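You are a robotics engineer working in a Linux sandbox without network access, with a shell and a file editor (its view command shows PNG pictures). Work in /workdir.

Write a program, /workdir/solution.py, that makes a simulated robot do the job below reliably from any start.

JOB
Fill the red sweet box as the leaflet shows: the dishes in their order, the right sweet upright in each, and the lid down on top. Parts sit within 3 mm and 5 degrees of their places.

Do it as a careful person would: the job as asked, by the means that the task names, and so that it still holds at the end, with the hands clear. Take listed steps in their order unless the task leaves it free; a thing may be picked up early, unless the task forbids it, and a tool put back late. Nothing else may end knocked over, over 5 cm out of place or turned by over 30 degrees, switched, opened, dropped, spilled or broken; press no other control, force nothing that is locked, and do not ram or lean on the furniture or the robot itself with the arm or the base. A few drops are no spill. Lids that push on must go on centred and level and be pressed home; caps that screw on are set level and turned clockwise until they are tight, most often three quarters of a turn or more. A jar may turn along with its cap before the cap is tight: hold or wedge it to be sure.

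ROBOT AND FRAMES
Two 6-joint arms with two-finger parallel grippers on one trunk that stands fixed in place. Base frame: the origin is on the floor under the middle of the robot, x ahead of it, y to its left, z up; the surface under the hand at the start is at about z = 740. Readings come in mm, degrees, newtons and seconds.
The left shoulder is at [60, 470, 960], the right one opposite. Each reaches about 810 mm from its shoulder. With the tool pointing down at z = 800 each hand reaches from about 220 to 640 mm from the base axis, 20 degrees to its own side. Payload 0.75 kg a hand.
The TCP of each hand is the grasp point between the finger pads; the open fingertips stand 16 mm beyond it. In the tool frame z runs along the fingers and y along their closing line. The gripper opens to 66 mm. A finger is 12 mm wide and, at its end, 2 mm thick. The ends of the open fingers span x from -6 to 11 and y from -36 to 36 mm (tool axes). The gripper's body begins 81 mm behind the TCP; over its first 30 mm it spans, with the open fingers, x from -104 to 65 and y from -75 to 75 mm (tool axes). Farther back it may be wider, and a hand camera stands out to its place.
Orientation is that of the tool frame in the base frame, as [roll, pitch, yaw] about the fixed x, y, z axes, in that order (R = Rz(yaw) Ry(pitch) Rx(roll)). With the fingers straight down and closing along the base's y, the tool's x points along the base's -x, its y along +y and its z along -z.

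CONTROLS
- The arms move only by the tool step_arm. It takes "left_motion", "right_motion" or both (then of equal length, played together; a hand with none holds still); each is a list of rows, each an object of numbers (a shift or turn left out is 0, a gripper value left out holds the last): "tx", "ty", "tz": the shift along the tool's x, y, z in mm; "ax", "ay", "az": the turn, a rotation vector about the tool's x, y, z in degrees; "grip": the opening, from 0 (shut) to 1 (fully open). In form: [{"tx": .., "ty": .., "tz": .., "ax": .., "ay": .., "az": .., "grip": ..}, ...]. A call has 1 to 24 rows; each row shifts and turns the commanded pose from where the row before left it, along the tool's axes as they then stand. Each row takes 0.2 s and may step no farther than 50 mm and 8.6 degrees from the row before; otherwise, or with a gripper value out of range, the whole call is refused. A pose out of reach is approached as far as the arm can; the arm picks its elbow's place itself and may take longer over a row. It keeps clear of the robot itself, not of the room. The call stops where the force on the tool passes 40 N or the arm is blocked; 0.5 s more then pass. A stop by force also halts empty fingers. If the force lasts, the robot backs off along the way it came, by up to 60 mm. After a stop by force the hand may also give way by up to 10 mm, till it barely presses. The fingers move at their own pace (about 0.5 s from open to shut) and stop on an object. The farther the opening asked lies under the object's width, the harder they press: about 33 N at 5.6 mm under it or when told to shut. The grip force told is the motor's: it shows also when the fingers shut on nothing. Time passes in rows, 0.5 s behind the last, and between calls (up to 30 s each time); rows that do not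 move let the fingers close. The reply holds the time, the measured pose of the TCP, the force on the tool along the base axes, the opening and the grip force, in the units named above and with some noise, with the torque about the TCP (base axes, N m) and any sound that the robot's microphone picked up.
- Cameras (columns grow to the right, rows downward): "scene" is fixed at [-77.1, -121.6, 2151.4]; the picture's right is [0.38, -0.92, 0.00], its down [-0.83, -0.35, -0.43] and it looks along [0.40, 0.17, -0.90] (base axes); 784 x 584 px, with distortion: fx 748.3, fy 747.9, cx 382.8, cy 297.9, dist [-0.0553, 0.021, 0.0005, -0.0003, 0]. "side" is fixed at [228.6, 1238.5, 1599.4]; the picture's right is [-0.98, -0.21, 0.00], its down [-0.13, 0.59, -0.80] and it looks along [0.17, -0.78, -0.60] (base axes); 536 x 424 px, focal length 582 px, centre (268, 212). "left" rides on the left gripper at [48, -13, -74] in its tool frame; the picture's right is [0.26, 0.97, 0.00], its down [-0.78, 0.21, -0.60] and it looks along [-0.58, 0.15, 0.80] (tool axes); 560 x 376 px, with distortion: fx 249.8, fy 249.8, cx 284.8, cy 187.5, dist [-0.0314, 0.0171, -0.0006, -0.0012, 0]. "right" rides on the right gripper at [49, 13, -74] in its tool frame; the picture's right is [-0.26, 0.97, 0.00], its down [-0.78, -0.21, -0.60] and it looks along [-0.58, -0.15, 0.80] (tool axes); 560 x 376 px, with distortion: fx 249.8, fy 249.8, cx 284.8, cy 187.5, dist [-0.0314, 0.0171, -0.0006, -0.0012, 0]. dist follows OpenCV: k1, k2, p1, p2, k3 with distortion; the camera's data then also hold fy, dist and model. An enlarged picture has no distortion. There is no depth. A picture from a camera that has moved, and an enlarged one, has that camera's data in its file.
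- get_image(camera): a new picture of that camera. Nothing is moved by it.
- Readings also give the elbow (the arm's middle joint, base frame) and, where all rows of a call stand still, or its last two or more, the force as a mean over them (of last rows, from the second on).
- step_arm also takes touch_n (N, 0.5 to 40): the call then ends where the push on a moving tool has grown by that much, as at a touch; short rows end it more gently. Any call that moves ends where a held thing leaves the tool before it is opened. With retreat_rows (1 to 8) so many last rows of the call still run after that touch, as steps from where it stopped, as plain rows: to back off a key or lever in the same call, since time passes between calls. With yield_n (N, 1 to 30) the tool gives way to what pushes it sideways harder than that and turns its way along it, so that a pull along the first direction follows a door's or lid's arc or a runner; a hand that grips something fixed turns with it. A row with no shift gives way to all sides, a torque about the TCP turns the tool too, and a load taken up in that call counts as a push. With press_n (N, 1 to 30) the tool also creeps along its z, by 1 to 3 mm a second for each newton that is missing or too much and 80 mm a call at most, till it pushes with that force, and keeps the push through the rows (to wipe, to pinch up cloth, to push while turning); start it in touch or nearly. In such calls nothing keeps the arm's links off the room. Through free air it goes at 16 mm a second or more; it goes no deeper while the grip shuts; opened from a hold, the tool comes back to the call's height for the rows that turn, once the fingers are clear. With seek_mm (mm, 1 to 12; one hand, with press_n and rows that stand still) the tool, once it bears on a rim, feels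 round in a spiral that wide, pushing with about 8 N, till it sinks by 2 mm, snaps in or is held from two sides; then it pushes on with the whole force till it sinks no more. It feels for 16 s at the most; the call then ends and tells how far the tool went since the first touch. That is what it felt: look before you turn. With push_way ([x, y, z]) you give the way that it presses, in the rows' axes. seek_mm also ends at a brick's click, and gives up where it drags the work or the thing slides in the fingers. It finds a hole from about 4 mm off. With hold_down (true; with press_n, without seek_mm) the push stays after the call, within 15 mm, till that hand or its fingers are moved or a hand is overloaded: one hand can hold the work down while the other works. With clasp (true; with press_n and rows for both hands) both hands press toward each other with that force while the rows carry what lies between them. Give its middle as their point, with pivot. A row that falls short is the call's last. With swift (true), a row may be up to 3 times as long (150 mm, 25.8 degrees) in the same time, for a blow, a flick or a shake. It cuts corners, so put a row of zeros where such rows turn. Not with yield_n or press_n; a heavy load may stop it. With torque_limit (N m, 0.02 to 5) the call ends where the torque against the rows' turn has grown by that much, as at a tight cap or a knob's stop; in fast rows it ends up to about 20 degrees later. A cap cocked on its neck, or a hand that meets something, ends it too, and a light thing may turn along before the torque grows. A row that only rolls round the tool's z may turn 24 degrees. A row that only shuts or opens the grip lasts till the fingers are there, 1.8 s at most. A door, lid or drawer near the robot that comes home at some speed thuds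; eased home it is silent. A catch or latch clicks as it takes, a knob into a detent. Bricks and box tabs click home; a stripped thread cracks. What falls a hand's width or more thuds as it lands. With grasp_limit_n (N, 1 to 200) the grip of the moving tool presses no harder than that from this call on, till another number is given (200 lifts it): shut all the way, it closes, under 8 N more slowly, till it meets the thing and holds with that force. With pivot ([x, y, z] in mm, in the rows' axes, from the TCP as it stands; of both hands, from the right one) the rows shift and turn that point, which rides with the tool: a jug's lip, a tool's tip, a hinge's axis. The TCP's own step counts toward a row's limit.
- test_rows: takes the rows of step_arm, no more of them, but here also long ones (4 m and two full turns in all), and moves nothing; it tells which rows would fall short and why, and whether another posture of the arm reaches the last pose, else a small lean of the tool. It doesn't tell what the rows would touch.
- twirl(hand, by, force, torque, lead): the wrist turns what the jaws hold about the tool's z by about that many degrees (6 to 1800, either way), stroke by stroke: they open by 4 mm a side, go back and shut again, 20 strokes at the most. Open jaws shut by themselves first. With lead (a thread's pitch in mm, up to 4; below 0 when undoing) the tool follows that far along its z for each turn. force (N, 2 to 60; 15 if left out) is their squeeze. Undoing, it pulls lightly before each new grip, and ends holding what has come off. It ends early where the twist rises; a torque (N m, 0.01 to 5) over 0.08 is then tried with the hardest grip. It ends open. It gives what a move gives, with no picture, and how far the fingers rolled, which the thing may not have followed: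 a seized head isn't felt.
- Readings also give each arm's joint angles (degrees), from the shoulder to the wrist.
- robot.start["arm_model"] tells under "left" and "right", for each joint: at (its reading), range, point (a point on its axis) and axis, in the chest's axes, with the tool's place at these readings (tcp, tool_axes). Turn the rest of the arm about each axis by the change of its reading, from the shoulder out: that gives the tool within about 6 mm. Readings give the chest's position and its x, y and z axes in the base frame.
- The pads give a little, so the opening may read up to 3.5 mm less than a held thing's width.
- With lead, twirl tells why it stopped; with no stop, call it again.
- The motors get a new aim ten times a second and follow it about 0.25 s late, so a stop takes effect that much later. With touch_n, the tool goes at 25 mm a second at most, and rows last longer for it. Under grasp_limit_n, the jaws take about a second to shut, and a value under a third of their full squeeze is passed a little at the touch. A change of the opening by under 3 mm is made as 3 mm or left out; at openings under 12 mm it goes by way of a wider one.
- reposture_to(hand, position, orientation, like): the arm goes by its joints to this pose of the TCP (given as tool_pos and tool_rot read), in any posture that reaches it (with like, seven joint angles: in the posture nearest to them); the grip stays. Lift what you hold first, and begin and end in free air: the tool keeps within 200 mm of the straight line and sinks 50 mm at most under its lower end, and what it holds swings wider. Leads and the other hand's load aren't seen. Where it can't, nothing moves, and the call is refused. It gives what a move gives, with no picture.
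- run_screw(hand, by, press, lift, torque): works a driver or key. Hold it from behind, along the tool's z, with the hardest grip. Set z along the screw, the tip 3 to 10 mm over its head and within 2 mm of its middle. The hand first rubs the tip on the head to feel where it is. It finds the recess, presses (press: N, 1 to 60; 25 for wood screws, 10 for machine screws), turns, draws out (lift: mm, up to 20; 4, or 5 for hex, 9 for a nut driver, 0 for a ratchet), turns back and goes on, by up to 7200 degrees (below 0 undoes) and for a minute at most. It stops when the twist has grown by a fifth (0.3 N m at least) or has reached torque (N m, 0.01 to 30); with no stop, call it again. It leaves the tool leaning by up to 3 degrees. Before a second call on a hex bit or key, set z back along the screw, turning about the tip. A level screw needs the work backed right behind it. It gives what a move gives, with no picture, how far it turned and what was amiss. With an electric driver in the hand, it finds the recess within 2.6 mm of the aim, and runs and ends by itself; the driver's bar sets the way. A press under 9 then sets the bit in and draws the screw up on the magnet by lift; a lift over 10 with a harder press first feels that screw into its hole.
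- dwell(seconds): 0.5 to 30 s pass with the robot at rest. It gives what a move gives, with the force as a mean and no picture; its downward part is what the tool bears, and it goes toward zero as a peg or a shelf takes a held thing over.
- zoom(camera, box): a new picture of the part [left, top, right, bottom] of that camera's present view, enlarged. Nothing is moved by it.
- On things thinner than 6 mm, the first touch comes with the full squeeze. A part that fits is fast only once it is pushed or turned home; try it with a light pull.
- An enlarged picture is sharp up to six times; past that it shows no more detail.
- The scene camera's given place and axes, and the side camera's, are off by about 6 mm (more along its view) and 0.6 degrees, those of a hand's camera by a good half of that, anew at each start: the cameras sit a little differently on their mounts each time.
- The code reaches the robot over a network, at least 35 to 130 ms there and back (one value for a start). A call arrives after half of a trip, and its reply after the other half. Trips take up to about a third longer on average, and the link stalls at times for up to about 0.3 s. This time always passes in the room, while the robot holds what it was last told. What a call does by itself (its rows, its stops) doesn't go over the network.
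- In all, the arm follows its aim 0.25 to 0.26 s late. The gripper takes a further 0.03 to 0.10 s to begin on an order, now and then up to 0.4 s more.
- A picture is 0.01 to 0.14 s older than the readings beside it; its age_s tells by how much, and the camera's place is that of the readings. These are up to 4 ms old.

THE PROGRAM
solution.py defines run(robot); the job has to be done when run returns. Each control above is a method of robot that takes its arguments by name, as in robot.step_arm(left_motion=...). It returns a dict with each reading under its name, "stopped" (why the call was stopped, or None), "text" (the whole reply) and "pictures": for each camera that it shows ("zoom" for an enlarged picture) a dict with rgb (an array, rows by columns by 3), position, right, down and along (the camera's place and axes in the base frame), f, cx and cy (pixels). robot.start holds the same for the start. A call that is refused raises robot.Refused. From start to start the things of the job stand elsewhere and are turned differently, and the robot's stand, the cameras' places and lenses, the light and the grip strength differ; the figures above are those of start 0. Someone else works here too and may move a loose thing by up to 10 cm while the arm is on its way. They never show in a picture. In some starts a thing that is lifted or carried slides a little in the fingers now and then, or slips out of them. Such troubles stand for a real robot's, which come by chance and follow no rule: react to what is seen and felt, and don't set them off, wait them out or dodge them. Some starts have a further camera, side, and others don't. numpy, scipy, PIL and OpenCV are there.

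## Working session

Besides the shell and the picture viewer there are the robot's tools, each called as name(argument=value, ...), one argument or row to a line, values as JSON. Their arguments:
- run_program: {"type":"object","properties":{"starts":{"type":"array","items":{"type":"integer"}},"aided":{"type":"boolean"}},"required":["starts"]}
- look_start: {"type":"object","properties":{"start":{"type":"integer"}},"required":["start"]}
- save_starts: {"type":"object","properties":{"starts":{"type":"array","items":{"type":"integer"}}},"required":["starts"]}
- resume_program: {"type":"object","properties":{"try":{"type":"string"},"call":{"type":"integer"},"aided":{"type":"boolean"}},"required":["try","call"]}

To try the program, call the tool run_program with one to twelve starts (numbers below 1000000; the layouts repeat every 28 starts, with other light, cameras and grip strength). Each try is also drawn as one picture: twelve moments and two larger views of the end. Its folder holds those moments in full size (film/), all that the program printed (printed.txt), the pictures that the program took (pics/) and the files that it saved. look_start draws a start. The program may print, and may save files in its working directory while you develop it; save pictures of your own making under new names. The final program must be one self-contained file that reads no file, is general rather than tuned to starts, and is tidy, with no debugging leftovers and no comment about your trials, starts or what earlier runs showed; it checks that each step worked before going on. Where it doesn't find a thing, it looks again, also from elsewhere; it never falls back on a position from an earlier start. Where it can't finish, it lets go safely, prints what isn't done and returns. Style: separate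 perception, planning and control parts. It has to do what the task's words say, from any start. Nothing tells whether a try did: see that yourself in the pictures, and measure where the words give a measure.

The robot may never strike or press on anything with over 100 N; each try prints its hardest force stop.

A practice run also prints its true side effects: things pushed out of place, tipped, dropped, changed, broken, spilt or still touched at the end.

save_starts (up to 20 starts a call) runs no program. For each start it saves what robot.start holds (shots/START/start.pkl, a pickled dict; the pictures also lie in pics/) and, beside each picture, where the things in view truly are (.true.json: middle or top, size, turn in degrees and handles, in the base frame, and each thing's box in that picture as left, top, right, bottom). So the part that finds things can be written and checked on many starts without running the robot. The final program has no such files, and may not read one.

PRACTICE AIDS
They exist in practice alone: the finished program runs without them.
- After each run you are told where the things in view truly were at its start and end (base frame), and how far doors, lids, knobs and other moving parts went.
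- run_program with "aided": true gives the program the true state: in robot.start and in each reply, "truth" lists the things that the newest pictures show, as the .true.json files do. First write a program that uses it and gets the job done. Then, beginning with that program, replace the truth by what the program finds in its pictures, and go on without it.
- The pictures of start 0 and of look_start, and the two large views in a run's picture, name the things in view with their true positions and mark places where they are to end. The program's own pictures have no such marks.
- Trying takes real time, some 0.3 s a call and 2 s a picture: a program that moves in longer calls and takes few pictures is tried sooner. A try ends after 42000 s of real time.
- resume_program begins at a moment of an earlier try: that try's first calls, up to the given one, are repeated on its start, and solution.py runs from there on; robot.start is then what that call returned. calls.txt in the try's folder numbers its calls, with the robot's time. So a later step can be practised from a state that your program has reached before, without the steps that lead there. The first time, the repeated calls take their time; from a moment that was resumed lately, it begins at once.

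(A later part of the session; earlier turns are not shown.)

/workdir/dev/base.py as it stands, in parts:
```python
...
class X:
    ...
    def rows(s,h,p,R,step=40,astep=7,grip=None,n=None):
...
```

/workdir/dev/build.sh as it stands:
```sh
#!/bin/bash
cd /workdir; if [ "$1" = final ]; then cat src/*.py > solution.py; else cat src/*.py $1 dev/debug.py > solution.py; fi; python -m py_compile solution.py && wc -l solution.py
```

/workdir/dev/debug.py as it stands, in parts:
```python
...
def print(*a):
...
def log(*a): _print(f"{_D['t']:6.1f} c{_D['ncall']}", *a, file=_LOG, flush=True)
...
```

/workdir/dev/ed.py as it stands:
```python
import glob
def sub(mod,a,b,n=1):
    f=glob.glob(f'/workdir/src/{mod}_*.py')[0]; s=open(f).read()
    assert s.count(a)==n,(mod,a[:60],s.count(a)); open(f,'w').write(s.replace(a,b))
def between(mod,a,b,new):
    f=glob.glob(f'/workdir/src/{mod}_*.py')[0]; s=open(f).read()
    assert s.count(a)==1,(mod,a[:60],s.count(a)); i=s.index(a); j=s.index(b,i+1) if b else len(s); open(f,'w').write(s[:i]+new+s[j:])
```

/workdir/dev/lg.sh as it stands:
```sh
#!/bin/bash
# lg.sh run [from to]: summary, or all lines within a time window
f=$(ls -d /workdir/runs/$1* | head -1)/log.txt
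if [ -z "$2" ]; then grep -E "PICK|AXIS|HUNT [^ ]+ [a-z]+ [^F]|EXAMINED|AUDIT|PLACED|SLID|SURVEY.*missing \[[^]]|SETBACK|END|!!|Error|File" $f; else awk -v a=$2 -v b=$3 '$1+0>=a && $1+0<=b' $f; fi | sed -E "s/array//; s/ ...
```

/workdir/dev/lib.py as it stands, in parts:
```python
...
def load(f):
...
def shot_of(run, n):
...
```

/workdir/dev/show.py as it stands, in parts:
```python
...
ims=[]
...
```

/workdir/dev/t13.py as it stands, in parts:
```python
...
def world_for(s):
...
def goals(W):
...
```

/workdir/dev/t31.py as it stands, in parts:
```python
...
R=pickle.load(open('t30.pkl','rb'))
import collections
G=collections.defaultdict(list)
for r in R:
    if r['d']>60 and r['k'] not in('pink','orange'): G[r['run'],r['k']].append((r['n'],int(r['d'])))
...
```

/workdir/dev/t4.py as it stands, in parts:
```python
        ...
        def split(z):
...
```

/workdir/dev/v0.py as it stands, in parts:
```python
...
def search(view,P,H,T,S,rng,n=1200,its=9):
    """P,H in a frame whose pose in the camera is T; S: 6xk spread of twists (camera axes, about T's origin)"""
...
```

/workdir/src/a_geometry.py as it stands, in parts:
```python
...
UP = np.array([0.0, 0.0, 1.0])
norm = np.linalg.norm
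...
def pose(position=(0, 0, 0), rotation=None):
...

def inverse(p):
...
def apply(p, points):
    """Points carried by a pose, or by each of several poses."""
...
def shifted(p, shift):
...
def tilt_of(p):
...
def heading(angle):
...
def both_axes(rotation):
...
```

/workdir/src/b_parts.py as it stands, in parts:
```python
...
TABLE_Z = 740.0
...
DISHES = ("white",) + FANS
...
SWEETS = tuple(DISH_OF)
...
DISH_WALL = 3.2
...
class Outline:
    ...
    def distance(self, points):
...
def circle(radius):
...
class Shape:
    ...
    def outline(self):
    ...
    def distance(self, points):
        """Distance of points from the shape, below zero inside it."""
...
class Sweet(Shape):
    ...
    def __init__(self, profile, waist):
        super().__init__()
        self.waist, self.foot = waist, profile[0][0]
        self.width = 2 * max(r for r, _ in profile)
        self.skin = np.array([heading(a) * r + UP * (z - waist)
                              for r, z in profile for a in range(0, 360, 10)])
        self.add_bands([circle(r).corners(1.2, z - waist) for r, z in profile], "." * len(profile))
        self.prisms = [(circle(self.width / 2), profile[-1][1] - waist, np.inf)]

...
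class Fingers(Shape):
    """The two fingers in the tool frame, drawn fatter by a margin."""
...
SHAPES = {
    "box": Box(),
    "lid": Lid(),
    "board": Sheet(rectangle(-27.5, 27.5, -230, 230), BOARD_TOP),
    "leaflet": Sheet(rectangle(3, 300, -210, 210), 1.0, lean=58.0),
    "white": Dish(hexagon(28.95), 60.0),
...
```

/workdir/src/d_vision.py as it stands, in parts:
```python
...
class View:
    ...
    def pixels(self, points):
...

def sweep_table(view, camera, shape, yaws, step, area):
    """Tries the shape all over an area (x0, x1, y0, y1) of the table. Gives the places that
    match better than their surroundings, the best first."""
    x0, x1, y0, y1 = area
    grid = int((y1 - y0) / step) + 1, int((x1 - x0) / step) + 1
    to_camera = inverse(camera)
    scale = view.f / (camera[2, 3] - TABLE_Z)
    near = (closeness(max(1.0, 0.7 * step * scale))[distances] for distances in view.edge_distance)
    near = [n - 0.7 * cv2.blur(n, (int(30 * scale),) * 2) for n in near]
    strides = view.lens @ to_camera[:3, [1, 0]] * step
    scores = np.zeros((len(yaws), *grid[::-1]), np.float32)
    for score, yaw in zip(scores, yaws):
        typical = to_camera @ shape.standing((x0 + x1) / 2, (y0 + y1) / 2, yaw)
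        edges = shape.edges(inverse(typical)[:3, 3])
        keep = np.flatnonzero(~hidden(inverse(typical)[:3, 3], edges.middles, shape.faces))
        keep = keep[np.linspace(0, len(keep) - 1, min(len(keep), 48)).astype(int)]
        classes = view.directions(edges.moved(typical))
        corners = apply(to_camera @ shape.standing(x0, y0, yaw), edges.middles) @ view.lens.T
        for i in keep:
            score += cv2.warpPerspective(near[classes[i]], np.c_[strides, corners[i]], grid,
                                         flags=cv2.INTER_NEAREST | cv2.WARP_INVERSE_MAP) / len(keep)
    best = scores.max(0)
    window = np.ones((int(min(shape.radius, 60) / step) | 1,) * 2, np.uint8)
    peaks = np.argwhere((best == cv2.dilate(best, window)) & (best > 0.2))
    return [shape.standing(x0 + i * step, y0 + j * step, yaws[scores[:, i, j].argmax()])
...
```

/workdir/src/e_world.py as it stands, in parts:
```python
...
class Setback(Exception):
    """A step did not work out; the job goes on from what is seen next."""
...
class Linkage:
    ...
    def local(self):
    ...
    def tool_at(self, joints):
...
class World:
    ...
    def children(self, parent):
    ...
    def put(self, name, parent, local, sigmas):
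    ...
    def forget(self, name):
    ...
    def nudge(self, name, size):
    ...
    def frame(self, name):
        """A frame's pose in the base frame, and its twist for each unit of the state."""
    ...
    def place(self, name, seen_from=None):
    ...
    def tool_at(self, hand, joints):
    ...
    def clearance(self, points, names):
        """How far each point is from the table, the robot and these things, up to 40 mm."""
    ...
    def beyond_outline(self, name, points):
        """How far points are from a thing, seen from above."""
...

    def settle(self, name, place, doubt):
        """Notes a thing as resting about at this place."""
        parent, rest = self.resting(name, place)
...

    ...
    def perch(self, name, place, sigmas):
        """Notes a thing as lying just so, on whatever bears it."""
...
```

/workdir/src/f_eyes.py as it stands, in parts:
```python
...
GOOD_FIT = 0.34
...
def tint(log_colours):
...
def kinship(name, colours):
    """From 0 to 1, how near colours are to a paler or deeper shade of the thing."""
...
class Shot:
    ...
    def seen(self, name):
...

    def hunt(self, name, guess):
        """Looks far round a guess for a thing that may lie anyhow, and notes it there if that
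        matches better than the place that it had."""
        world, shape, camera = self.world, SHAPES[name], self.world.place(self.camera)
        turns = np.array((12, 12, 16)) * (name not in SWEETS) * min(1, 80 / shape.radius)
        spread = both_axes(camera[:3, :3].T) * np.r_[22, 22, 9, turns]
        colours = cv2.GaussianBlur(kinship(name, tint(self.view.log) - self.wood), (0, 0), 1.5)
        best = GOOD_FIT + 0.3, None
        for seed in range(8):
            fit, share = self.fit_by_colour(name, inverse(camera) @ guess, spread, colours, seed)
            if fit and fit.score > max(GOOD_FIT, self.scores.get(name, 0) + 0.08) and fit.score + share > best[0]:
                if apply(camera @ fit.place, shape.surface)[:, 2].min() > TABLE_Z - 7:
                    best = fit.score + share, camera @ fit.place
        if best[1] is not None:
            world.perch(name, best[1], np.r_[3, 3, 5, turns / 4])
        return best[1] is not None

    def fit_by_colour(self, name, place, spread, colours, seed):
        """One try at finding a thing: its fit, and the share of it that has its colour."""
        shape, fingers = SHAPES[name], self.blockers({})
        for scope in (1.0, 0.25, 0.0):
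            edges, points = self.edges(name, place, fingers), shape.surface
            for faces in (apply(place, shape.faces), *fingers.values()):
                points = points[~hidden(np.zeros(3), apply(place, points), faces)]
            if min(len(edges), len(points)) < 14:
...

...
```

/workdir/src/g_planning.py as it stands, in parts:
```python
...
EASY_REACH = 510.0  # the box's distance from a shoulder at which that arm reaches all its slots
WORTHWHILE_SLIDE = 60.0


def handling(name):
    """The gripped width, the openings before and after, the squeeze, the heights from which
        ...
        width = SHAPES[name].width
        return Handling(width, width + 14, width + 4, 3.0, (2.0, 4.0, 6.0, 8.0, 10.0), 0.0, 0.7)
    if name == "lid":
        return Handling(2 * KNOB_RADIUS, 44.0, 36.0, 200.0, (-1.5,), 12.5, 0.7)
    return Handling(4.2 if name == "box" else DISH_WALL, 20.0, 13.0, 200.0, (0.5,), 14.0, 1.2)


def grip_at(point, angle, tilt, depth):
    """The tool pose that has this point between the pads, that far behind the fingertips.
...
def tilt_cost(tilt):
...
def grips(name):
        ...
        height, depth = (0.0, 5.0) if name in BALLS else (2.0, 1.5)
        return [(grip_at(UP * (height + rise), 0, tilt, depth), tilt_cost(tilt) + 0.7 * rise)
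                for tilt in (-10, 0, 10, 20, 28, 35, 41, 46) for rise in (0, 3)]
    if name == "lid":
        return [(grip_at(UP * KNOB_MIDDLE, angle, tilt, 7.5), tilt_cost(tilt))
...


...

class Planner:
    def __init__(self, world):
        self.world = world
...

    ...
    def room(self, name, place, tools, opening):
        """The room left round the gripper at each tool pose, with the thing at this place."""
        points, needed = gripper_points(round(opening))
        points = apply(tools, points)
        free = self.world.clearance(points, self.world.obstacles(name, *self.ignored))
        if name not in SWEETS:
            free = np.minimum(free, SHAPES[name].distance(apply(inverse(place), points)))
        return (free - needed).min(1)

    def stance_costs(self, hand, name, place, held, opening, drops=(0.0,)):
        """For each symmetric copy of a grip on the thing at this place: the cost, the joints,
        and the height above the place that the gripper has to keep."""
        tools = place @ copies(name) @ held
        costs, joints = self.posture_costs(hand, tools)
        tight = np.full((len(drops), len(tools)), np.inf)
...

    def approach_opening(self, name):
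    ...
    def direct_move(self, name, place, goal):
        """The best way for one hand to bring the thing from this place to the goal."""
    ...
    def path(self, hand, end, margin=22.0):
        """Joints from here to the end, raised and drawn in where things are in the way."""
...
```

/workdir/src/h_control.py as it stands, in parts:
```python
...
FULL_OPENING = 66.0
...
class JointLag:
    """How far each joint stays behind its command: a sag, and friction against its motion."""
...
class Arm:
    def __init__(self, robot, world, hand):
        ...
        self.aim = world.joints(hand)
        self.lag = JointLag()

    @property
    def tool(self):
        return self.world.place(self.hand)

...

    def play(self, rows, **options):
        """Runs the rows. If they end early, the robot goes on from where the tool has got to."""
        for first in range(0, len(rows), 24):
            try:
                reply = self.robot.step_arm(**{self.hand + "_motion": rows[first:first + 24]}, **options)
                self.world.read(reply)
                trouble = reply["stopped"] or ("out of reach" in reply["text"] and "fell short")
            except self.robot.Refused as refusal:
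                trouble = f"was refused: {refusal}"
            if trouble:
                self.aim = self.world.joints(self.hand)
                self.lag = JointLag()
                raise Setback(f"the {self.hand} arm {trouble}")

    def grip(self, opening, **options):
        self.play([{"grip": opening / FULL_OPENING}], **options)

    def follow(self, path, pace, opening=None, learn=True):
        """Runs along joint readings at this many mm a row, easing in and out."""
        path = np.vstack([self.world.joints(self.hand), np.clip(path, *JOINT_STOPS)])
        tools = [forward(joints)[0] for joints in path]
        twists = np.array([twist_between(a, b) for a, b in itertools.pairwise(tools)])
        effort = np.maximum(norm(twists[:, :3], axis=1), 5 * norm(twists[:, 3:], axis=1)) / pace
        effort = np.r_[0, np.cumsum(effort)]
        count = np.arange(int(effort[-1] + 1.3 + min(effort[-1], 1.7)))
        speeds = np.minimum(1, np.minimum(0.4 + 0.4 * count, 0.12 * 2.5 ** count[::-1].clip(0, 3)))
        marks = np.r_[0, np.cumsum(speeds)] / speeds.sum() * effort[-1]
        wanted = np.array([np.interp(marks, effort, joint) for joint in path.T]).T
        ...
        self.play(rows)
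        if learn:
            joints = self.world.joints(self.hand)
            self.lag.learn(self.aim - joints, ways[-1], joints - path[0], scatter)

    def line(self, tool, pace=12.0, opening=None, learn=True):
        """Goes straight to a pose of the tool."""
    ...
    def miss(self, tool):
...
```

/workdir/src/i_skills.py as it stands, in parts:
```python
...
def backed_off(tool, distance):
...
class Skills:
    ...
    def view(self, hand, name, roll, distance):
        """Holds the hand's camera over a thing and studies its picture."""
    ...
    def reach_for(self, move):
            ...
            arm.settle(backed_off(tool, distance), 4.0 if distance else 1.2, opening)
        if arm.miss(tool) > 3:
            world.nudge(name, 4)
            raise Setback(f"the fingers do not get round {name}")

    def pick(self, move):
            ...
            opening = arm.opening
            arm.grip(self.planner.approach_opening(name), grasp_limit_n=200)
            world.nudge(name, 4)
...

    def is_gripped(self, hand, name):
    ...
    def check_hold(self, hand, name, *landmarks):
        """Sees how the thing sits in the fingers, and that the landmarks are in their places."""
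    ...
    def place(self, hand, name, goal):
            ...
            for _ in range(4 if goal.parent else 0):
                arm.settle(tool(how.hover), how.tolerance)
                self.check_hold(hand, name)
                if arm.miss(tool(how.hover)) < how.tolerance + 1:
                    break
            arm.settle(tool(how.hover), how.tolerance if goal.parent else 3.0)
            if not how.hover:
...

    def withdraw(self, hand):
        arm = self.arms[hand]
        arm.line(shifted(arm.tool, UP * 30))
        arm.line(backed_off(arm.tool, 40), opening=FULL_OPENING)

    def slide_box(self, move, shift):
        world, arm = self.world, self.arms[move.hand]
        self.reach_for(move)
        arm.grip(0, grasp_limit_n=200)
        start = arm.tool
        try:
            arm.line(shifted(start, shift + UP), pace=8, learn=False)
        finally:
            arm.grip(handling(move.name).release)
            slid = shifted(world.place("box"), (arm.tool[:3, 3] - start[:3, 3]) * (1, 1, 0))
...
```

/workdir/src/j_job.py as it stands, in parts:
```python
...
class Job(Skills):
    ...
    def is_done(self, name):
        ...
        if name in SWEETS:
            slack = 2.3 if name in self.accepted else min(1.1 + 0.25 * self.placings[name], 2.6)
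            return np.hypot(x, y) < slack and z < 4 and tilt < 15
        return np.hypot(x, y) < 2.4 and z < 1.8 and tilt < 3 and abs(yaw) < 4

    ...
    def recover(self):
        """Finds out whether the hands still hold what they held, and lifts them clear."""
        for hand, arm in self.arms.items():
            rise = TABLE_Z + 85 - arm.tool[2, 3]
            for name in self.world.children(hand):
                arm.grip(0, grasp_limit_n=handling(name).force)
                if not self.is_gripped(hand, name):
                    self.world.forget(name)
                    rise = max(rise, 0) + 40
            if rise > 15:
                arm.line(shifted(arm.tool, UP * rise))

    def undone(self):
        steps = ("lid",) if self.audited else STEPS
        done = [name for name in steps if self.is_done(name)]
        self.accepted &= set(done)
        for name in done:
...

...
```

```bash
cd /workdir && grep -rE "left the tool|slipped|thud" runs/*/log.txt | grep -v "^runs/014" | cut -c1-130; cat > dev/t44.py <<'E'
import glob,re,sys,numpy as np
num=lambda s:[float(x) for x in re.findall(r'-?\d+\.?\d*(?:e-?\d+)?',s)]
np.set_printoptions(precision=1,suppress=True,linewidth=160)
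for f in sorted(sum((glob.glob(f'runs/{r}*/log.txt') for r in sys.argv[1:]),[])):
    prev=None;out=[]
    for l in open(f):
        w=l.split()
        if len(w)>3 and w[2]=='PICK': prev=np.zeros(6); k=0
        if len(w)>3 and w[2]=='held':
            v=np.array(num(l.split('plan')[1])[:6]); d=v-prev; prev=v; k+=1
            if np.linalg.norm(d[:3])>(5 if k==1 else 3) or np.linalg.norm(d[3:])>8: out.append(f'{w[0]} {w[3]}#{k} {d}')
    print(f.split('/')[1],*out,sep='\n     ')
E
python dev/t44.py 016 017 018 | sed -E 's/ +/ /g' | cut -c1-120
```

```text
runs/013_start0/log.txt: 433.2 c319    !! stopped in row 6 (right hand): the held thing left the tool; the commanded pose is now t
runs/013_start0/log.txt: 433.2 c319 SETBACK the right arm stopped in row 6 (right hand): the held thing left the tool; the command
runs/013_start0/log.txt: 875.2 c626    !! stops so far: 6, the hardest at 44 N | stopped in row 6 (right hand): the held thing lef
runs/013_start0/log.txt: 875.2 c626 SETBACK the right arm stopped in row 6 (right hand): the held thing left the tool; the command
runs/013_start0/log.txt:1304.1 c949    !! stops so far: 7, the hardest at 44 N | stopped in row 7 (left hand): the held thing left
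runs/013_start0/log.txt:1304.1 c949 SETBACK the left arm stopped in row 7 (left hand): the held thing left the tool; the commanded
runs/013_start19/log.txt:1061.0 c1067    !! stopped in row 3 (left hand): the held thing left the tool; the commanded pose is now 
runs/013_start19/log.txt:1061.0 c1067 SETBACK the left arm stopped in row 3 (left hand): the held thing left the tool; the command
runs/018_start7/log.txt:1996.5 c1467    !! heard: thud, thud
016_start1
016_start15
016_start17
 411.2 purple#2 [-3.6 -0.2 5.9 -0.3 -0.6 -0.5]
016_start2
016_start8
016_start9
017_start10
017_start13
017_start15
 242.4 green#1 [-3.8 0.9 -3. 5.4 0.2 -8.4]
 380.7 purple#1 [ -7.9 1. -5.2 10.9 0.2 -16.7]
017_start16
017_start17
017_start18
018_start0
 524.8 taro#2 [-0.6 -0.2 3.9 0.4 -0.2 0. ]
018_start11
018_start3
018_start5
018_start6
018_start7
```

```bash
cd /workdir
cat > dev/e.py <<'E'
from ed import *
# sweets: how high the fingertips may grip
sub('b','''        self.width = 2 * max(r for r, _ in profile)
''','''        self.width = 2 * max(r for r, _ in profile)
        self.shoulder = max(z for r, z in profile if r > 0.45 * self.width) - waist  # its side is steep up to here
''')
sub('g','''        return [(grip_at(UP * (height + rise), 0, tilt, depth), tilt_cost(tilt) + 0.7 * rise)
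                for tilt in (-10, 0, 10, 20, 28, 35, 41, 46) for rise in (0, 3)]
''','''        rises = 0, 3, shape.shoulder - 2.3 - height + depth
        return [(grip_at(UP * (height + rise), 0, tilt, depth), tilt_cost(tilt) + 0.7 * rise)
                for tilt in (-10, 0, 10, 20, 28, 35, 41, 46) for rise in rises]
''')
sub('g','''class Planner:
''','''def room_within(dish, tools, opening):
    """How far within a dish's rim the fingers pass, at these tool poses in its frame."""
    roots, tips = (apply(tools, [(x, side * (opening / 2 + y), z) for x in (x0, x1) for side in (-1, 1)])
                   for x0, x1, _, y, z in Fingers.HULL)
    at_rim = tips + (roots - tips) * (dish.top - tips[..., 2:]) / (roots - tips)[..., 2:].clip(1)
    return -dish.outline.distance(at_rim).max(1) - DISH_WALL


class Planner:
''')
between('g','''        points = apply(tools, points)
        free = self.world.clearance(points, self.world.obstacles(name, *self.ignored))''','    def stance_costs','''        points = apply(tools, points)
        obstacles = self.world.obstacles(name, *self.ignored)
        free = (self.world.clearance(points, obstacles) - needed).min(1)
        if name not in SWEETS:
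            return np.minimum(free, (SHAPES[name].distance(apply(inverse(place), points)) - needed).min(1))
        for dish in set(obstacles) & set(DISHES):
            if self.world.beyond_outline(dish, place[:3, 3]) < -10:
                free = np.minimum(free, room_within(SHAPES[dish], inverse(self.world.place(dish)) @ tools, opening))
        return free

''')
sub('h','''        self.lag = JointLag()

    @property
    def tool''','''        self.lag = JointLag()
        self.readings = robot.start

    @property
    def tool''')
between('h','    def play(self','    def grip(self','''    def play(self, rows, **options):
        """Runs the rows. If they end early, the arm goes on from where the tool has got to."""
        for first in range(0, len(rows), 24):
            try:
                self.read(self.robot.step_arm(**{self.hand + "_motion": rows[first:first + 24]}, **options))
                stop = self.readings["stopped"]
                trouble = stop or ("out of reach" in self.readings["text"] and "fell short")
            except self.robot.Refused as refusal:
                stop, trouble = None, f"was refused: {refusal}"
            if trouble:
                self.aim, self.lag = self.world.joints(self.hand), JointLag()
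                if not stop:
                    self.aim_at_tool()
                raise Setback(f"the {self.hand} arm {trouble}")

    def read(self, readings):
        self.readings = readings
        self.world.read(readings)

    def aim_at_tool(self):
        """Makes the measured pose the commanded one, as a stop does by itself."""
        position, orientation, joints = (self.readings[f"{self.hand}_{reading}"]
                                         for reading in ("tool_pos", "tool_rot", "joint angles"))
        with contextlib.suppress(self.robot.Refused):
            self.read(self.robot.reposture_to(hand=self.hand, position=position, orientation=orientation, like=joints))

''')
sub('a','import collections\n','import collections\nimport contextlib\n')
sub('h','''        if learn:
            joints''','''        if learn and not self.is_held_up(self.world.tool_at(self.hand, path[-1])):
            joints''')
between('h','    def settle(self',None,'''    def is_held_up(self, tool):
        """Whether the hand has come to bear on something above this pose."""
        return self.tool[2, 3] > tool[2, 3] + 1.8 and self.readings[self.hand + "_ft_force"][2] > 3.5

    def settle(self, tool, tolerance, opening=None):
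        """Goes to a pose, and again till the readings agree. Gives the height by which the hand
        is held up, if it gets no farther on a second descent."""
        bumped = False
        for _ in range(5):
            if self.miss(tool) < tolerance and opening is None:
                break
            self.line(tool, opening=opening)
            opening, excess = None, self.tool[2, 3] - tool[2, 3]
            if self.is_held_up(tool):
                if bumped:
                    return excess
                bumped = True
                self.line(shifted(tool, UP * (excess + 3)))
        return 0.0
''')
sub('i','''        if arm.miss(tool) > 3:
            world.nudge(name, 4)''','''        if arm.miss(tool) > 3 or arm.tool[2, 3] > tool[2, 3] + 3.5:
            world.nudge(name, 4)''')
sub('i','''                arm.settle(tool(how.hover), how.tolerance)
                self.check_hold(hand, name)
                if arm.miss(tool(how.hover)) < how.tolerance + 1:
                    break
''','''                excess = arm.settle(tool(how.hover), how.tolerance)
                if excess and name in SWEETS:
                    landing = landing._replace(local=shifted(landing.local, UP * (excess + 2)))
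                self.check_hold(hand, name)
                if not excess and arm.miss(tool(how.hover)) < how.tolerance + 1:
                    break
''')
between('i','    def withdraw(self','    def slide_box','''    def withdraw(self, hand):
        """Lifts the fingers out and opens them. A dish that hangs on them is put back."""
        arm = self.arms[hand]
        start = arm.tool
        for _ in range(3):
            arm.line(shifted(start, UP * 30))
            arm.grip(FULL_OPENING)
            if arm.opening > FULL_OPENING - 4:
                break
            arm.settle(shifted(start, UP * 3), 1.5)
            arm.grip(max(arm.opening - 5, 0), grasp_limit_n=SOFT_GRIP)
        arm.line(backed_off(arm.tool, 40))

''')
sub('g','''WORTHWHILE_SLIDE = 60.0
''','''WORTHWHILE_SLIDE = 60.0
SOFT_GRIP, FULL_GRIP = 3.0, 200.0
''')
sub('g','width + 4, 3.0, (2.0, 4.0, 6.0, 8.0, 10.0), 0.0, 0.7)','width + 4, SOFT_GRIP, (2.0, 4.0, 6.0, 8.0, 10.0, 13.0), 0.0, 0.7)')
sub('g','36.0, 200.0,','36.0, FULL_GRIP,'); sub('g','13.0, 200.0,','13.0, FULL_GRIP,')
sub('i','grasp_limit_n=200','grasp_limit_n=FULL_GRIP',3)
sub('j','''            slack = 2.3 if name in self.accepted else min(1.1 + 0.25 * self.placings[name], 2.6)
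''','''            slack = min(1.7 + 0.2 * self.placings[name] + 0.4 * (name in self.accepted), 2.6)
''')
between('j','''        for hand, arm in self.arms.items():
            rise =''','    def undone','''        for hand, arm in self.arms.items():
            rise = TABLE_Z + 85 - arm.tool[2, 3]
            for name in self.world.children(hand):
                arm.grip(0, grasp_limit_n=handling(name).force)
                if not self.is_gripped(hand, name):
                    self.world.forget(name)
                    rise = max(rise, 0) + 40
            if rise > 15 and arm.opening > 10 and not self.world.children(hand):
                arm.grip(arm.opening - 3.5, grasp_limit_n=SOFT_GRIP)
                self.withdraw(hand)
            elif rise > 15:
                arm.line(shifted(arm.tool, UP * rise))

''')
E
cd dev && python e.py && cat t13.py
```

```text
from lib import *
import os
def world_for(s):
    W=World(); st=start(s); W.read(st); T=truth(s)
    f=f'/workdir/dev/fix{s}.pkl'
    if not os.path.exists(f):
        v=View(st['pictures']['scene']); W.put("scene camera", None, v.told_pose, (7, 7, 14, 0.6, 0.6, 0.6)); E=Eyes.__new__(Eyes); E.world=W
        E.discover(LARGE_THINGS,[(Shot(W,'scene',v),WORK_AREA)]); d=np.r_[np.array(T["box"]["centre"][:2])-W.place("box")[:2,3],0] if "box" in W.things else 0
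        pickle.dump({k:shifted(W.place(k),d) for k in ('board','leaflet') if k in W.things},open(f,'wb'))
    F=pickle.load(open(f,'rb'))
    if 'board' not in F:
        if s<28: return world_for(s+28)
        F['board']=pose((350,-140,740))
    for k,p in F.items(): W.put(k,None,p,[1]*6)
    c=apply(F['board'],rectangle(-75,630,-400,800).corners()); W.table=Outline(range(0,360,2),[(c@heading(a)).max() for a in range(0,360,2)])
    for k,t in T.items():
        if k!='board': W.put(k,None,W.resting(k,SHAPES[k].standing(*t['centre'][:2],t['yaw']))[1],[1]*6)
    return W
def goals(W):
    B=W.place('box'); first=min(range(6),key=lambda k:abs(wrap(yaw_of(B)+90-60*k-120))); G={'white':pose(UP*BOX_FLOOR)}
    for i,c in enumerate(FANS): G[c]=slot_pose(first+i)
    for s,d in DISH_OF.items(): G[s]=shifted(G[d],UP*(DISH_FLOOR+SHAPES[s].waist))
    G['lid']=pose(UP*BOX_FLANGE); return {k:Goal('box',g) for k,g in G.items()}
if __name__=='__main__':
  for s in map(int,sys.argv[1:]):
    W=world_for(s); J=Job.__new__(Job); J.world=W; P=J.planner=Planner(W); t0=time.time(); line=f"{s} D={[int(norm((W.place('box')[:3,3]-SHOULDER[h])[:2])) for h in HANDS]} "
    def slide(m,sh):
        global line
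        W.nodes['box'].local=shifted(W.place('box'),sh); line+=f"[{m.name}{m.cost:.0f} {norm(sh):.0f}>{norm((W.place('box')[:3,3]-SHOULDER['left'])[:2]):.0f}] "
    J.slide_box=slide
    for k,g in goals(W).items():
        if k not in W.things: line+=k+'? '; W.put(k,*g,[1]*6); continue
        part=k[:3]+':'
        for i in range(5):
            if k!='lid': J.draw_box()
            m=J.choose_move(k)
            if m.hand is None: part+='XXX'; W.put(k,*g,[1]*6); break
            c,j,d=P.place_costs(m.hand,m.name,m.goal,m.grip)
            part+=(f'<{m.name}>' if m.name!=k else '')+f"{m.hand[0].upper()}{int(round(np.degrees(np.arcsin(m.grip[2,0]))))}"+(f"({m.cost:.0f})" if m.cost>(4 if m.goal.parent else 8) else '')+(f"d{d[c.argmin()]:.0f}" if d[c.argmin()]>4 else ''); W.put(m.name,*m.goal,[1]*6)
            if m.goal.parent: break
        if '(' in part or 'X' in part or '<' in part: line+=part+' '
    print(line,round(time.time()-t0),flush=True)
```

```bash
cd /workdir/dev && cat > t45.py <<'E'
from t13 import *
for s,bx in ((5,(502,217)),(5,(525,218))):
    W=world_for(s); P=Planner(W); W.nodes['box'].local[:2,3]=bx; G=goals(W)
    for k,g in G.items():
        if k!='lid': W.put(k,*g,[1]*6)
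    for k in SWEETS:
        out=[]
        for r,a in ((2.5,0),(2.5,60),(2.5,120),(2.5,200),(2.5,290),(5,0),(5,100),(5,200),(5,300),(9,0),(9,120),(9,240)):
            W.put(k,'box',shifted(G[k].local,heading(a)*r),[1]*6); m=P.direct_move(k,W.place(k),G[k])
            if m.name: room=P.room(k,W.place(k),(W.place(k)@m.grip)[None],P.approach_opening(k))[0]; out.append(f'{m.cost:.0f}/{room:.1f}/{apply(m.grip,(3.2,0,16))[2]+SHAPES[k].waist:.0f}')
            else: out.append('XXX')
        W.put(k,*G[k],[1]*6); print(k,' '.join(out),flush=True)
E
python t45.py & python t13.py 0 3 6 7 11 15; wait
```

```text
mooncake 6/1.0/14 6/1.0/14 6/1.0/14 8/0.2/14 7/0.6/14 6/1.0/14 11/-0.6/15 11/-0.6/15 6/1.0/14 8/0.1/15 8/0.1/15 8/0.1/15
taro 3/1.4/10 2/2.1/10 2/2.7/10 2/1.9/10 3/1.5/10 4/0.8/10 3/1.5/10 3/1.5/10 5/1.2/13 6/0.5/14 3/1.4/10 4/2.3/12
0 D=[594, 780] [box1 85>510] moo:<lid>R0(16)R41(10)L0d6 pea:L20(6)d8 alm:L35(5)  52
tea 4/1.3/10 4/1.3/10 4/1.3/10 4/2.4/12 6/0.9/14 3/1.9/10 4/1.3/10 4/2.5/12 5/1.4/14 4/2.2/12 4/2.3/12 9/0.4/14
sesame 4/1.9/9 6/1.3/10 5/1.3/10 4/2.2/9 4/1.2/7 4/2.3/9 7/0.4/10 5/1.5/9 4/2.1/9 6/0.6/9 8/0.9/15 5/1.4/10
3 D=[629, 775] [box1 75>560] [box1 70>511] moo:L28(6)d10 pea:L10(4)d8  42
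foil 8/1.5/10 8/0.2/10 6/2.4/10 6/1.8/10 5/2.5/10 8/0.3/8 7/1.5/10 6/2.3/10 5/2.6/10 13/-1.0/10 7/0.9/10 7/1.5/10
peach 8/2.8/13 7/2.8/13 8/2.9/13 11/0.1/13 8/2.7/13 7/1.1/9 7/3.0/13 14/-0.8/13 7/1.1/8 8/2.2/13 8/2.3/13 16/-0.4/13
almond 2/2.4/9 3/1.9/9 4/1.1/9 4/1.2/9 3/2.0/9 3/1.8/9 4/1.8/12 5/1.4/13 3/1.9/9 4/1.1/9 8/-0.2/13 4/1.8/12
6 D=[664, 682] whi:L-22(5) [box1 80>591] [box2 195>519] pea:L-10(4)d8  45
mooncake 6/1.0/14 6/1.0/14 6/1.0/14 8/0.2/14 7/0.6/14 6/1.0/14 11/-0.6/15 11/-0.7/14 6/1.0/14 8/0.1/15 8/0.1/15 9/0.1/15
taro 3/1.4/10 2/2.1/10 2/2.7/10 3/1.6/10 4/1.6/13 4/0.8/10 3/1.5/10 3/1.5/10 5/1.5/14 6/0.5/14 3/1.4/10 4/2.3/12
7 D=[607, 790] [box1 105>511] tea:L28(5)d8  43
tea 5/1.3/10 5/1.3/10 4/1.3/10 5/2.1/14 7/0.9/14 4/1.9/10 4/1.2/10 5/2.5/12 6/1.4/14 5/2.2/12 5/1.5/13 14/-1.0/14
sesame 4/1.9/9 6/1.3/10 5/1.3/10 4/2.2/9 4/1.2/7 4/2.3/9 7/0.4/10 5/1.5/9 4/2.1/9 6/0.6/9 9/0.9/15 5/1.4/10
foil 7/0.8/8 8/0.2/10 6/2.4/10 6/1.8/10 6/2.5/10 8/0.3/8 7/1.5/10 5/1.0/4 5/2.6/10 13/-1.0/10 7/0.9/10 6/1.5/10
peach 8/2.8/13 8/2.8/13 8/2.0/13 11/0.1/13 8/2.1/13 7/1.1/9 8/3.0/13 15/-0.8/13 8/2.3/13 8/2.2/13 10/0.9/13 20/-1.3/13
11 D=[659, 647] [box1 75>594] pur:L21(8)L21 moo:R35(8)d10 tea:R0(8)L20(4)d6 [green3 165>510] alm:L20(5)  72
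almond 3/2.4/9 3/1.9/9 5/1.1/9 5/1.4/12 4/2.0/9 3/1.9/9 5/1.8/12 5/1.3/12 3/1.9/9 4/2.3/12 8/-0.2/13 4/1.8/12
15 D=[636, 640] pin:L34(4) [box1 160>509] pur:<orange>L0L34(7) alm:R28(4)  65
```

```bash
cd /workdir && dev/build.sh && awk '$1+0>=2017 && $1+0<=2070' runs/018_start7/log.txt | grep -E "HUNT|purple|SURVEY" | sed -E "s/array//; s/ +/ /g" | cut -c1-160; cd dev; python show.py 018_start7 2 1.1 785 787 789 790
```

```text
2493 solution.py
2017.4 c1482 SETBACK purple is nowhere to be seen
2023.3 c1502 SURVEY p782 missing []
2040.0 c1504 p783 l box67 blue80 purple37 green71 yellow85 pink69 white79 mooncake64 sesame76 foil92 peach4 tea57
2040.0 c1504 HUNT p783 purple False TRUE [357.0, 294.0, 766.0] 33 -75.0
2040.0 c1505 p784 l box60 blue73 purple33 green65 foil88
2046.1 c1507 p785 l box68 purple23 green73 blue82 yellow78 orange64 pink62 white77 mooncake52 sesame64 foil79 taro56 peach8 tea48
2046.1 c1507 HUNT p785 purple False TRUE [357.0, 294.0, 766.0] 33 -75.0
2046.1 c1508 p786 l box63 purple17 green68 blue65 sesame69 foil73
2052.2 c1510 p787 l box66 purple33 green73 blue77 yellow74 orange66 pink68 white72 board85 mooncake61 foil91 taro60 sesame58 peach12 tea56
2052.2 c1510 HUNT p787 purple False TRUE [357.0, 294.0, 766.0] 33 -75.0
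2052.2 c1511 p788 l box58 purple25 green53 blue63 yellow77 white74 mooncake70 foil83 taro72 sesame77
2057.4 c1513 p789 l box70 purple32 green75 blue82 yellow58 orange62 pink69 white76 board82 mooncake57 foil91 sesame69 peach11
2057.4 c1513 HUNT p789 purple (([354.8, 291.4, 739.7]), 8, -70) TRUE [357.0, 294.0, 766.0] 33 -75.0
2057.4 c1514 p790 l box63 purple50 green59 blue63 yellow82 foil84 sesame77
2063.2 c1516 p791 l box69 purple39 blue77 green74 orange65 yellow74 pink74 board72 sesame63 foil69 taro54 tea62
2063.2 c1516 HUNT p791 purple False TRUE [357.0, 294.0, 766.0] 33 -75.0
2063.2 c1517 p792 l box59 purple44 blue68 green59 foil60
2068.8 c1519 p793 l box71 purple28 green67 blue75 yellow82 pink80 white91 sesame84 foil92 taro58
2068.8 c1519 HUNT p793 purple False TRUE [357.0, 294.0, 766.0] 33 -75.0
2068.8 c1520 p794 l box57 purple25 green56 blue70 yellow80 foil86 taro76
2068.8 c1520 SETBACK purple is not where it was
```

View /workdir/dev/m1.png

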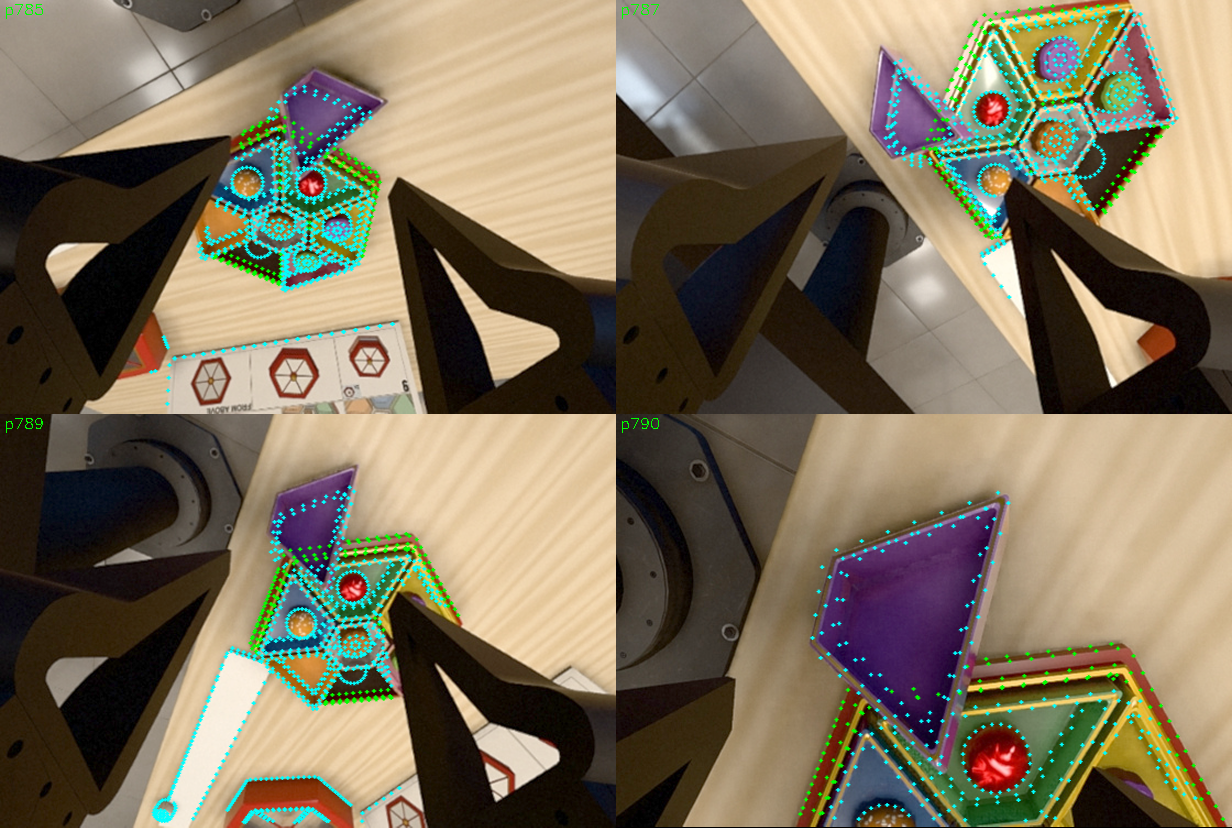

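```bash
cd /workdir && cat > dev/t46.py <<'E'
from lib import *
import re,collections
cases=[]
for d in sorted(glob.glob('/workdir/runs/01[3-8]*')):
    try: L=open(d+'/log.txt').read().split('\n')
    except: continue
    run=d.split('/')[-1]; seen=collections.OrderedDict()
    for l in L:
        m=re.search(r'HUNT p(\d+) (\w+) .*TRUE (\[.*\]) (\d+) (\S+)',l)
        if m and m[2] not in SWEETS:
            c=eval(m[3])
            if c[2]<830: seen.setdefault((m[2],tuple(c),int(m[4]),float(m[5])),[]).append(int(m[1]))
    print(run,'drops',sum('INJECTED' in l for l in L),[(k[0],k[2],int(k[1][2]),len(v)) for k,v in seen.items()])
    cases+=[(run,k,v) for k,v in seen.items()]
pickle.dump(cases,open('hunts.pkl','wb'))
E
cd dev; python t46.py | cut -c1-400; cd ..; grep -E "PICK|INJECTED" runs/014*/log.txt | grep -B1 INJECTED | grep PICK | awk '{for(i=1;i<=NF;i++) if($i=="PICK") print $(i+1)}' | sort | uniq -c | xargs;  dev/lg.sh 013_start0 1290 1306 | cut -c1-150 | tail -8; dev/lg.sh 013_start0 425 434 | cut -c1-150 | tail -8
```

```text
013_start0 drops 0 []
013_start14 drops 0 []
013_start19 drops 0 []
013_start3 drops 0 []
013_start5 drops 0 []
013_start7 drops 0 []
014_start31 drops 3 [('pink', 0, 779, 62)]
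014_start33 drops 5 [('yellow', 31, 765, 3), ('pink', 36, 767, 2), ('orange', 32, 766, 9), ('orange', 31, 765, 11), ('green', 25, 774, 9), ('orange', 90, 769, 29)]
014_start35 drops 3 [('orange', 90, 769, 61)]
014_start42 drops 6 []
014_start47 drops 3 [('white', 17, 766, 2), ('yellow', 31, 765, 3), ('pink', 0, 753, 55), ('white', 0, 758, 2)]
015_start1 drops 0 []
015_start11 drops 0 []
015_start15 drops 0 []
015_start17 drops 0 []
015_start4 drops 0 [('white', 0, 758, 1)]
015_start6 drops 0 []
015_start8 drops 0 []
015_start9 drops 0 []
016_start1 drops 0 []
016_start15 drops 0 [('purple', 0, 753, 33)]
016_start17 drops 0 []
016_start2 drops 0 []
016_start8 drops 0 []
016_start9 drops 0 []
017_start10 drops 0 [('pink', 0, 753, 2)]
017_start13 drops 0 [('pink', 0, 758, 1)]
017_start15 drops 0 []
017_start16 drops 0 [('green', 0, 753, 3), ('purple', 0, 758, 1)]
017_start17 drops 0 []
017_start18 drops 0 []
018_start0 drops 0 []
018_start11 drops 0 []
018_start3 drops 0 []
018_start5 drops 0 []
018_start6 drops 0 []
018_start7 drops 0 [('blue', 0, 758, 1), ('purple', 33, 766, 36)]
1 blue 2 green 1 mooncake 2 orange 4 pink 2 purple 5 white 3 yellow
1301.4 c947 !! stops so far: 7, the hardest at 44 N
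1301.4 c947 line z 111.7 miss [ -1. 3.3 -10. 0.9 0.5 0.5] F [0.8, -0.1, -3.6]
1301.4 c948 p386 l lid80 board53
1301.4 c948 held lid vs plan [ 0. 0.1 -1.2 -0.1 0.1 0.1] open 23.0
1304.1 c949 !! stops so far: 7, the hardest at 44 N | stopped in row 7 left hand: the held thing left the tool; the commanded pose is now the measured
1304.1 c949 SETBACK the left arm stopped in row 7 left hand: the held thing left the tool; the commanded pose is now the measured one
1305.0 c950 !! stops so far: 7, the hardest at 44 N
1305.0 c950 grip 0 {} -> 0.0 26.3
 425.9 c314 p150 r lid79
 427.7 c315 line z 61.6 miss [ 0.1 0.6 0.6 0.4 -0.1 -0.2] F [-3.9, -1.6, 1.1]
 428.7 c316 grip 0 {grasp_limit_n: 200.0} -> 23.0 33.3
 430.7 c317 line z 113.4 miss [-2.3 -1.1 -8.2 -0.5 0.7 0.3] F [1.5, 1, -3.2]
 430.7 c318 p151 r lid80
 430.7 c318 held lid vs plan [-0.3 -0.2 0.6 0. -0.2 -0.1] open 23.0
 433.2 c319 !! stopped in row 6 right hand: the held thing left the tool; the commanded pose is now the measured one
 433.2 c319 SETBACK the right arm stopped in row 6 right hand: the held thing left the tool; the commanded pose is now the measured one
```

```bash
cd /workdir/dev && cat > t47.py <<'E'
from lib import *
cases=pickle.load(open('hunts.pkl','rb')); tot=[0,0,0]; t0=time.time()
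for run,(name,c,tilt,yaw),pics in cases[int(sys.argv[1])::2]:
    out=[]
    for n in pics:
        if len(out)>=7: break
        try: s=shot_of(run,n)
        except Exception as e: continue
        w=s.world; guess=s.meta['hunt'][1]
        if norm(guess[:2,3]-c[:2])>70: continue
        off=np.array(s.meta['truth']['box']['centre'])-w.place('box')[:3,3]-UP*8 if 'box' in w.things else 0
        if s.hunt(name,guess):
            p=w.place(name); e=norm(apply(p,UP*12.8)+off-c); ok=e<11 and abs(tilt_of(p)-tilt)<8; tot[0 if ok else 1]+=1
            out.append(f'{n}:ok' if ok else f'{n}:BAD({e:.0f},{tilt_of(p):.0f})')
        else: out.append(f'{n}:none'); tot[2]+=1
    print(run,name,tilt,c[2],*out,flush=True)
print(tot,round((time.time()-t0)/sum(tot),1))
E
python t47.py 0 > o0 & python t47.py 1 > o1; wait; cat o0 o1
```

```text
014_start31 pink 0 779.0
014_start33 pink 36 767.0
014_start33 orange 31 765.0
014_start33 orange 90 769.0
014_start47 white 17 766.0 115:ok 117:none
014_start47 pink 0 753.0
015_start4 white 0 758.0 400:ok
017_start10 pink 0 753.0 72:ok 74:ok
017_start16 green 0 753.0 49:ok 53:none 55:ok
018_start7 blue 0 758.0 252:ok
[7, 0, 2] 2.0
014_start33 yellow 31 765.0 99:none 101:ok 103:none
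014_start33 orange 32 766.0
014_start33 green 25 774.0 302:none 304:none 306:none 308:none 350:BAD(24,12)
014_start35 orange 90 769.0 188:none 189:none 190:none 191:none 192:none 193:none
014_start47 yellow 31 765.0 160:none 162:none 164:none
014_start47 white 0 758.0 498:BAD(66,19) 500:ok
016_start15 purple 0 753.0 98:ok 100:none 102:ok 106:ok 108:none 110:ok 114:ok
017_start13 pink 0 758.0 146:ok
017_start16 purple 0 758.0 138:ok
018_start7 purple 33 766.0 783:none 785:none 787:none 789:none 791:none 793:none
[9, 2, 23] 1.7
```

```bash
cd /workdir/dev && cat > e.py <<'E'
from ed import *
sub('d','''def sweep_table(view''','''def patch_near(mask, pixel, reach):
    """The pixels of the patch in a mask that is the largest for its distance from a pixel."""
    _, labels, stats, centres = cv2.connectedComponentsWithStats(np.uint8(mask))
    merits = stats[:, cv2.CC_STAT_AREA] * np.exp(-(norm(centres - pixel, axis=1) / reach) ** 2)
    return np.argwhere(mask & (labels == np.r_[0, merits[1:]].argmax()))[:, ::-1]


def match_silhouette(view, camera, shape, pixels, spot):
    """Poses near a spot, leaning or on a side, at which the shape just spans these pixels of the
    picture; the best come first."""
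    rotations = Rotation.random(12000, random_state=0).as_matrix()
    rotations = rotations[rotations[:, 2, 2] > -0.2]
    corners = np.vstack([shape.outline.corners(z=z) for z in (0, shape.top)]) @ rotations.transpose(0, 2, 1)
    lifts = np.resize((0, 0, 8, 25), len(rotations))
    spots = spot * (1, 1, 0) + np.outer(TABLE_Z + lifts - corners[..., 2].min(1), UP)
    ways = circle(1).normals[:, :2].T
    strides = np.diff(view.pixels(apply(inverse(camera), spot + np.tri(3, 3, -1))), axis=0)
    for _ in range(4):
        misses = (pixels @ ways).max(0) - (view.pixels(apply(inverse(camera), corners + spots[:, None])) @ ways).max(1)
        spots[:, :2] += misses @ np.linalg.pinv(strides @ ways)
    order = np.argsort(np.abs(misses).mean(1))
    while len(order):
        yield pose(spots[order[0]], rotations[order[0]])
        order = order[rotations[order, :, 2] @ rotations[order[0], :, 2] < 0.97]


def sweep_table(view''')
between('f','    def hunt(self','    def fit_by_colour','''    def hunt(self, name, guess):
        """Looks far round a guess for a thing that may lie anyhow, and notes it there if that
        matches better than the place that it had."""
        world, shape, camera = self.world, SHAPES[name], self.world.place(self.camera)
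        turns = np.array((12, 12, 16)) * (name not in SWEETS) * min(1, 80 / shape.radius)
        spread = both_axes(camera[:3, :3].T) * np.r_[22, 22, 9, turns]
        colours = cv2.GaussianBlur(kinship(name, tint(self.view.log) - self.wood), (0, 0), 1.5)
        middle = apply(inverse(camera), guess[:3, 3])
        patch = patch_near(colours > 0.3, self.view.pixels(middle), 80 * self.view.f / norm(middle))
        starts = [(guess, spread)] * 8
        if name not in SWEETS and len(patch) > 200:
            matches = match_silhouette(self.view, camera, shape, patch, guess[:3, 3])
            starts += [(place, spread / 3) for place in itertools.islice(matches, 12)]
        best = GOOD_FIT + 0.3, None
        for seed, (place, scope) in enumerate(starts):
            fit, share = self.fit_by_colour(name, inverse(camera) @ place, scope, colours, seed)
            if fit and fit.score > max(GOOD_FIT, self.scores.get(name, 0) + 0.08) and fit.score + share > best[0]:
                if apply(camera @ fit.place, shape.surface)[:, 2].min() > TABLE_Z - 7:
                    best = fit.score + share, camera @ fit.place
        if best[1] is not None:
            world.perch(name, best[1], np.r_[3, 3, 5, turns / 4])
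        return best[1] is not None

''')
E
python e.py; sed -i 's/>70: continue/>110: continue/' t47.py; python t47.py 0 > o0 & python t47.py 1 > o1; wait; cat o0 o1
```

```text
014_start31 pink 0 779.0
014_start33 pink 36 767.0 136:BAD(21,98) 138:BAD(17,96)
014_start33 orange 31 765.0
014_start33 orange 90 769.0
014_start47 white 17 766.0 115:ok 117:none
014_start47 pink 0 753.0
015_start4 white 0 758.0 400:ok
017_start10 pink 0 753.0 72:BAD(48,64) 74:BAD(20,84)
017_start16 green 0 753.0 49:BAD(21,65) 53:BAD(31,72) 55:BAD(23,81)
018_start7 blue 0 758.0 252:ok
[3, 7, 1] 3.2
014_start33 yellow 31 765.0 99:ok 101:ok 103:BAD(54,74)
014_start33 orange 32 766.0
014_start33 green 25 774.0 302:BAD(10,103) 304:BAD(25,96) 306:BAD(5,102) 308:BAD(23,74) 318:BAD(8,95) 320:BAD(17,94) 322:BAD(5,101)
014_start35 orange 90 769.0 188:ok 189:ok 190:BAD(19,79) 191:BAD(22,84) 192:ok 193:BAD(16,85)
014_start47 yellow 31 765.0 160:ok 162:none 164:none
014_start47 white 0 758.0 498:BAD(66,19) 500:ok
016_start15 purple 0 753.0 98:BAD(27,67) 100:BAD(31,52) 102:BAD(14,104) 106:BAD(20,102) 108:BAD(25,52) 110:BAD(20,101) 114:BAD(30,67)
017_start13 pink 0 758.0 146:BAD(28,106)
017_start16 purple 0 758.0 138:ok
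018_start7 purple 33 766.0 783:BAD(38,83) 785:BAD(5,47) 787:ok 789:BAD(30,82) 791:ok 793:ok
[11, 23, 2] 2.8
```

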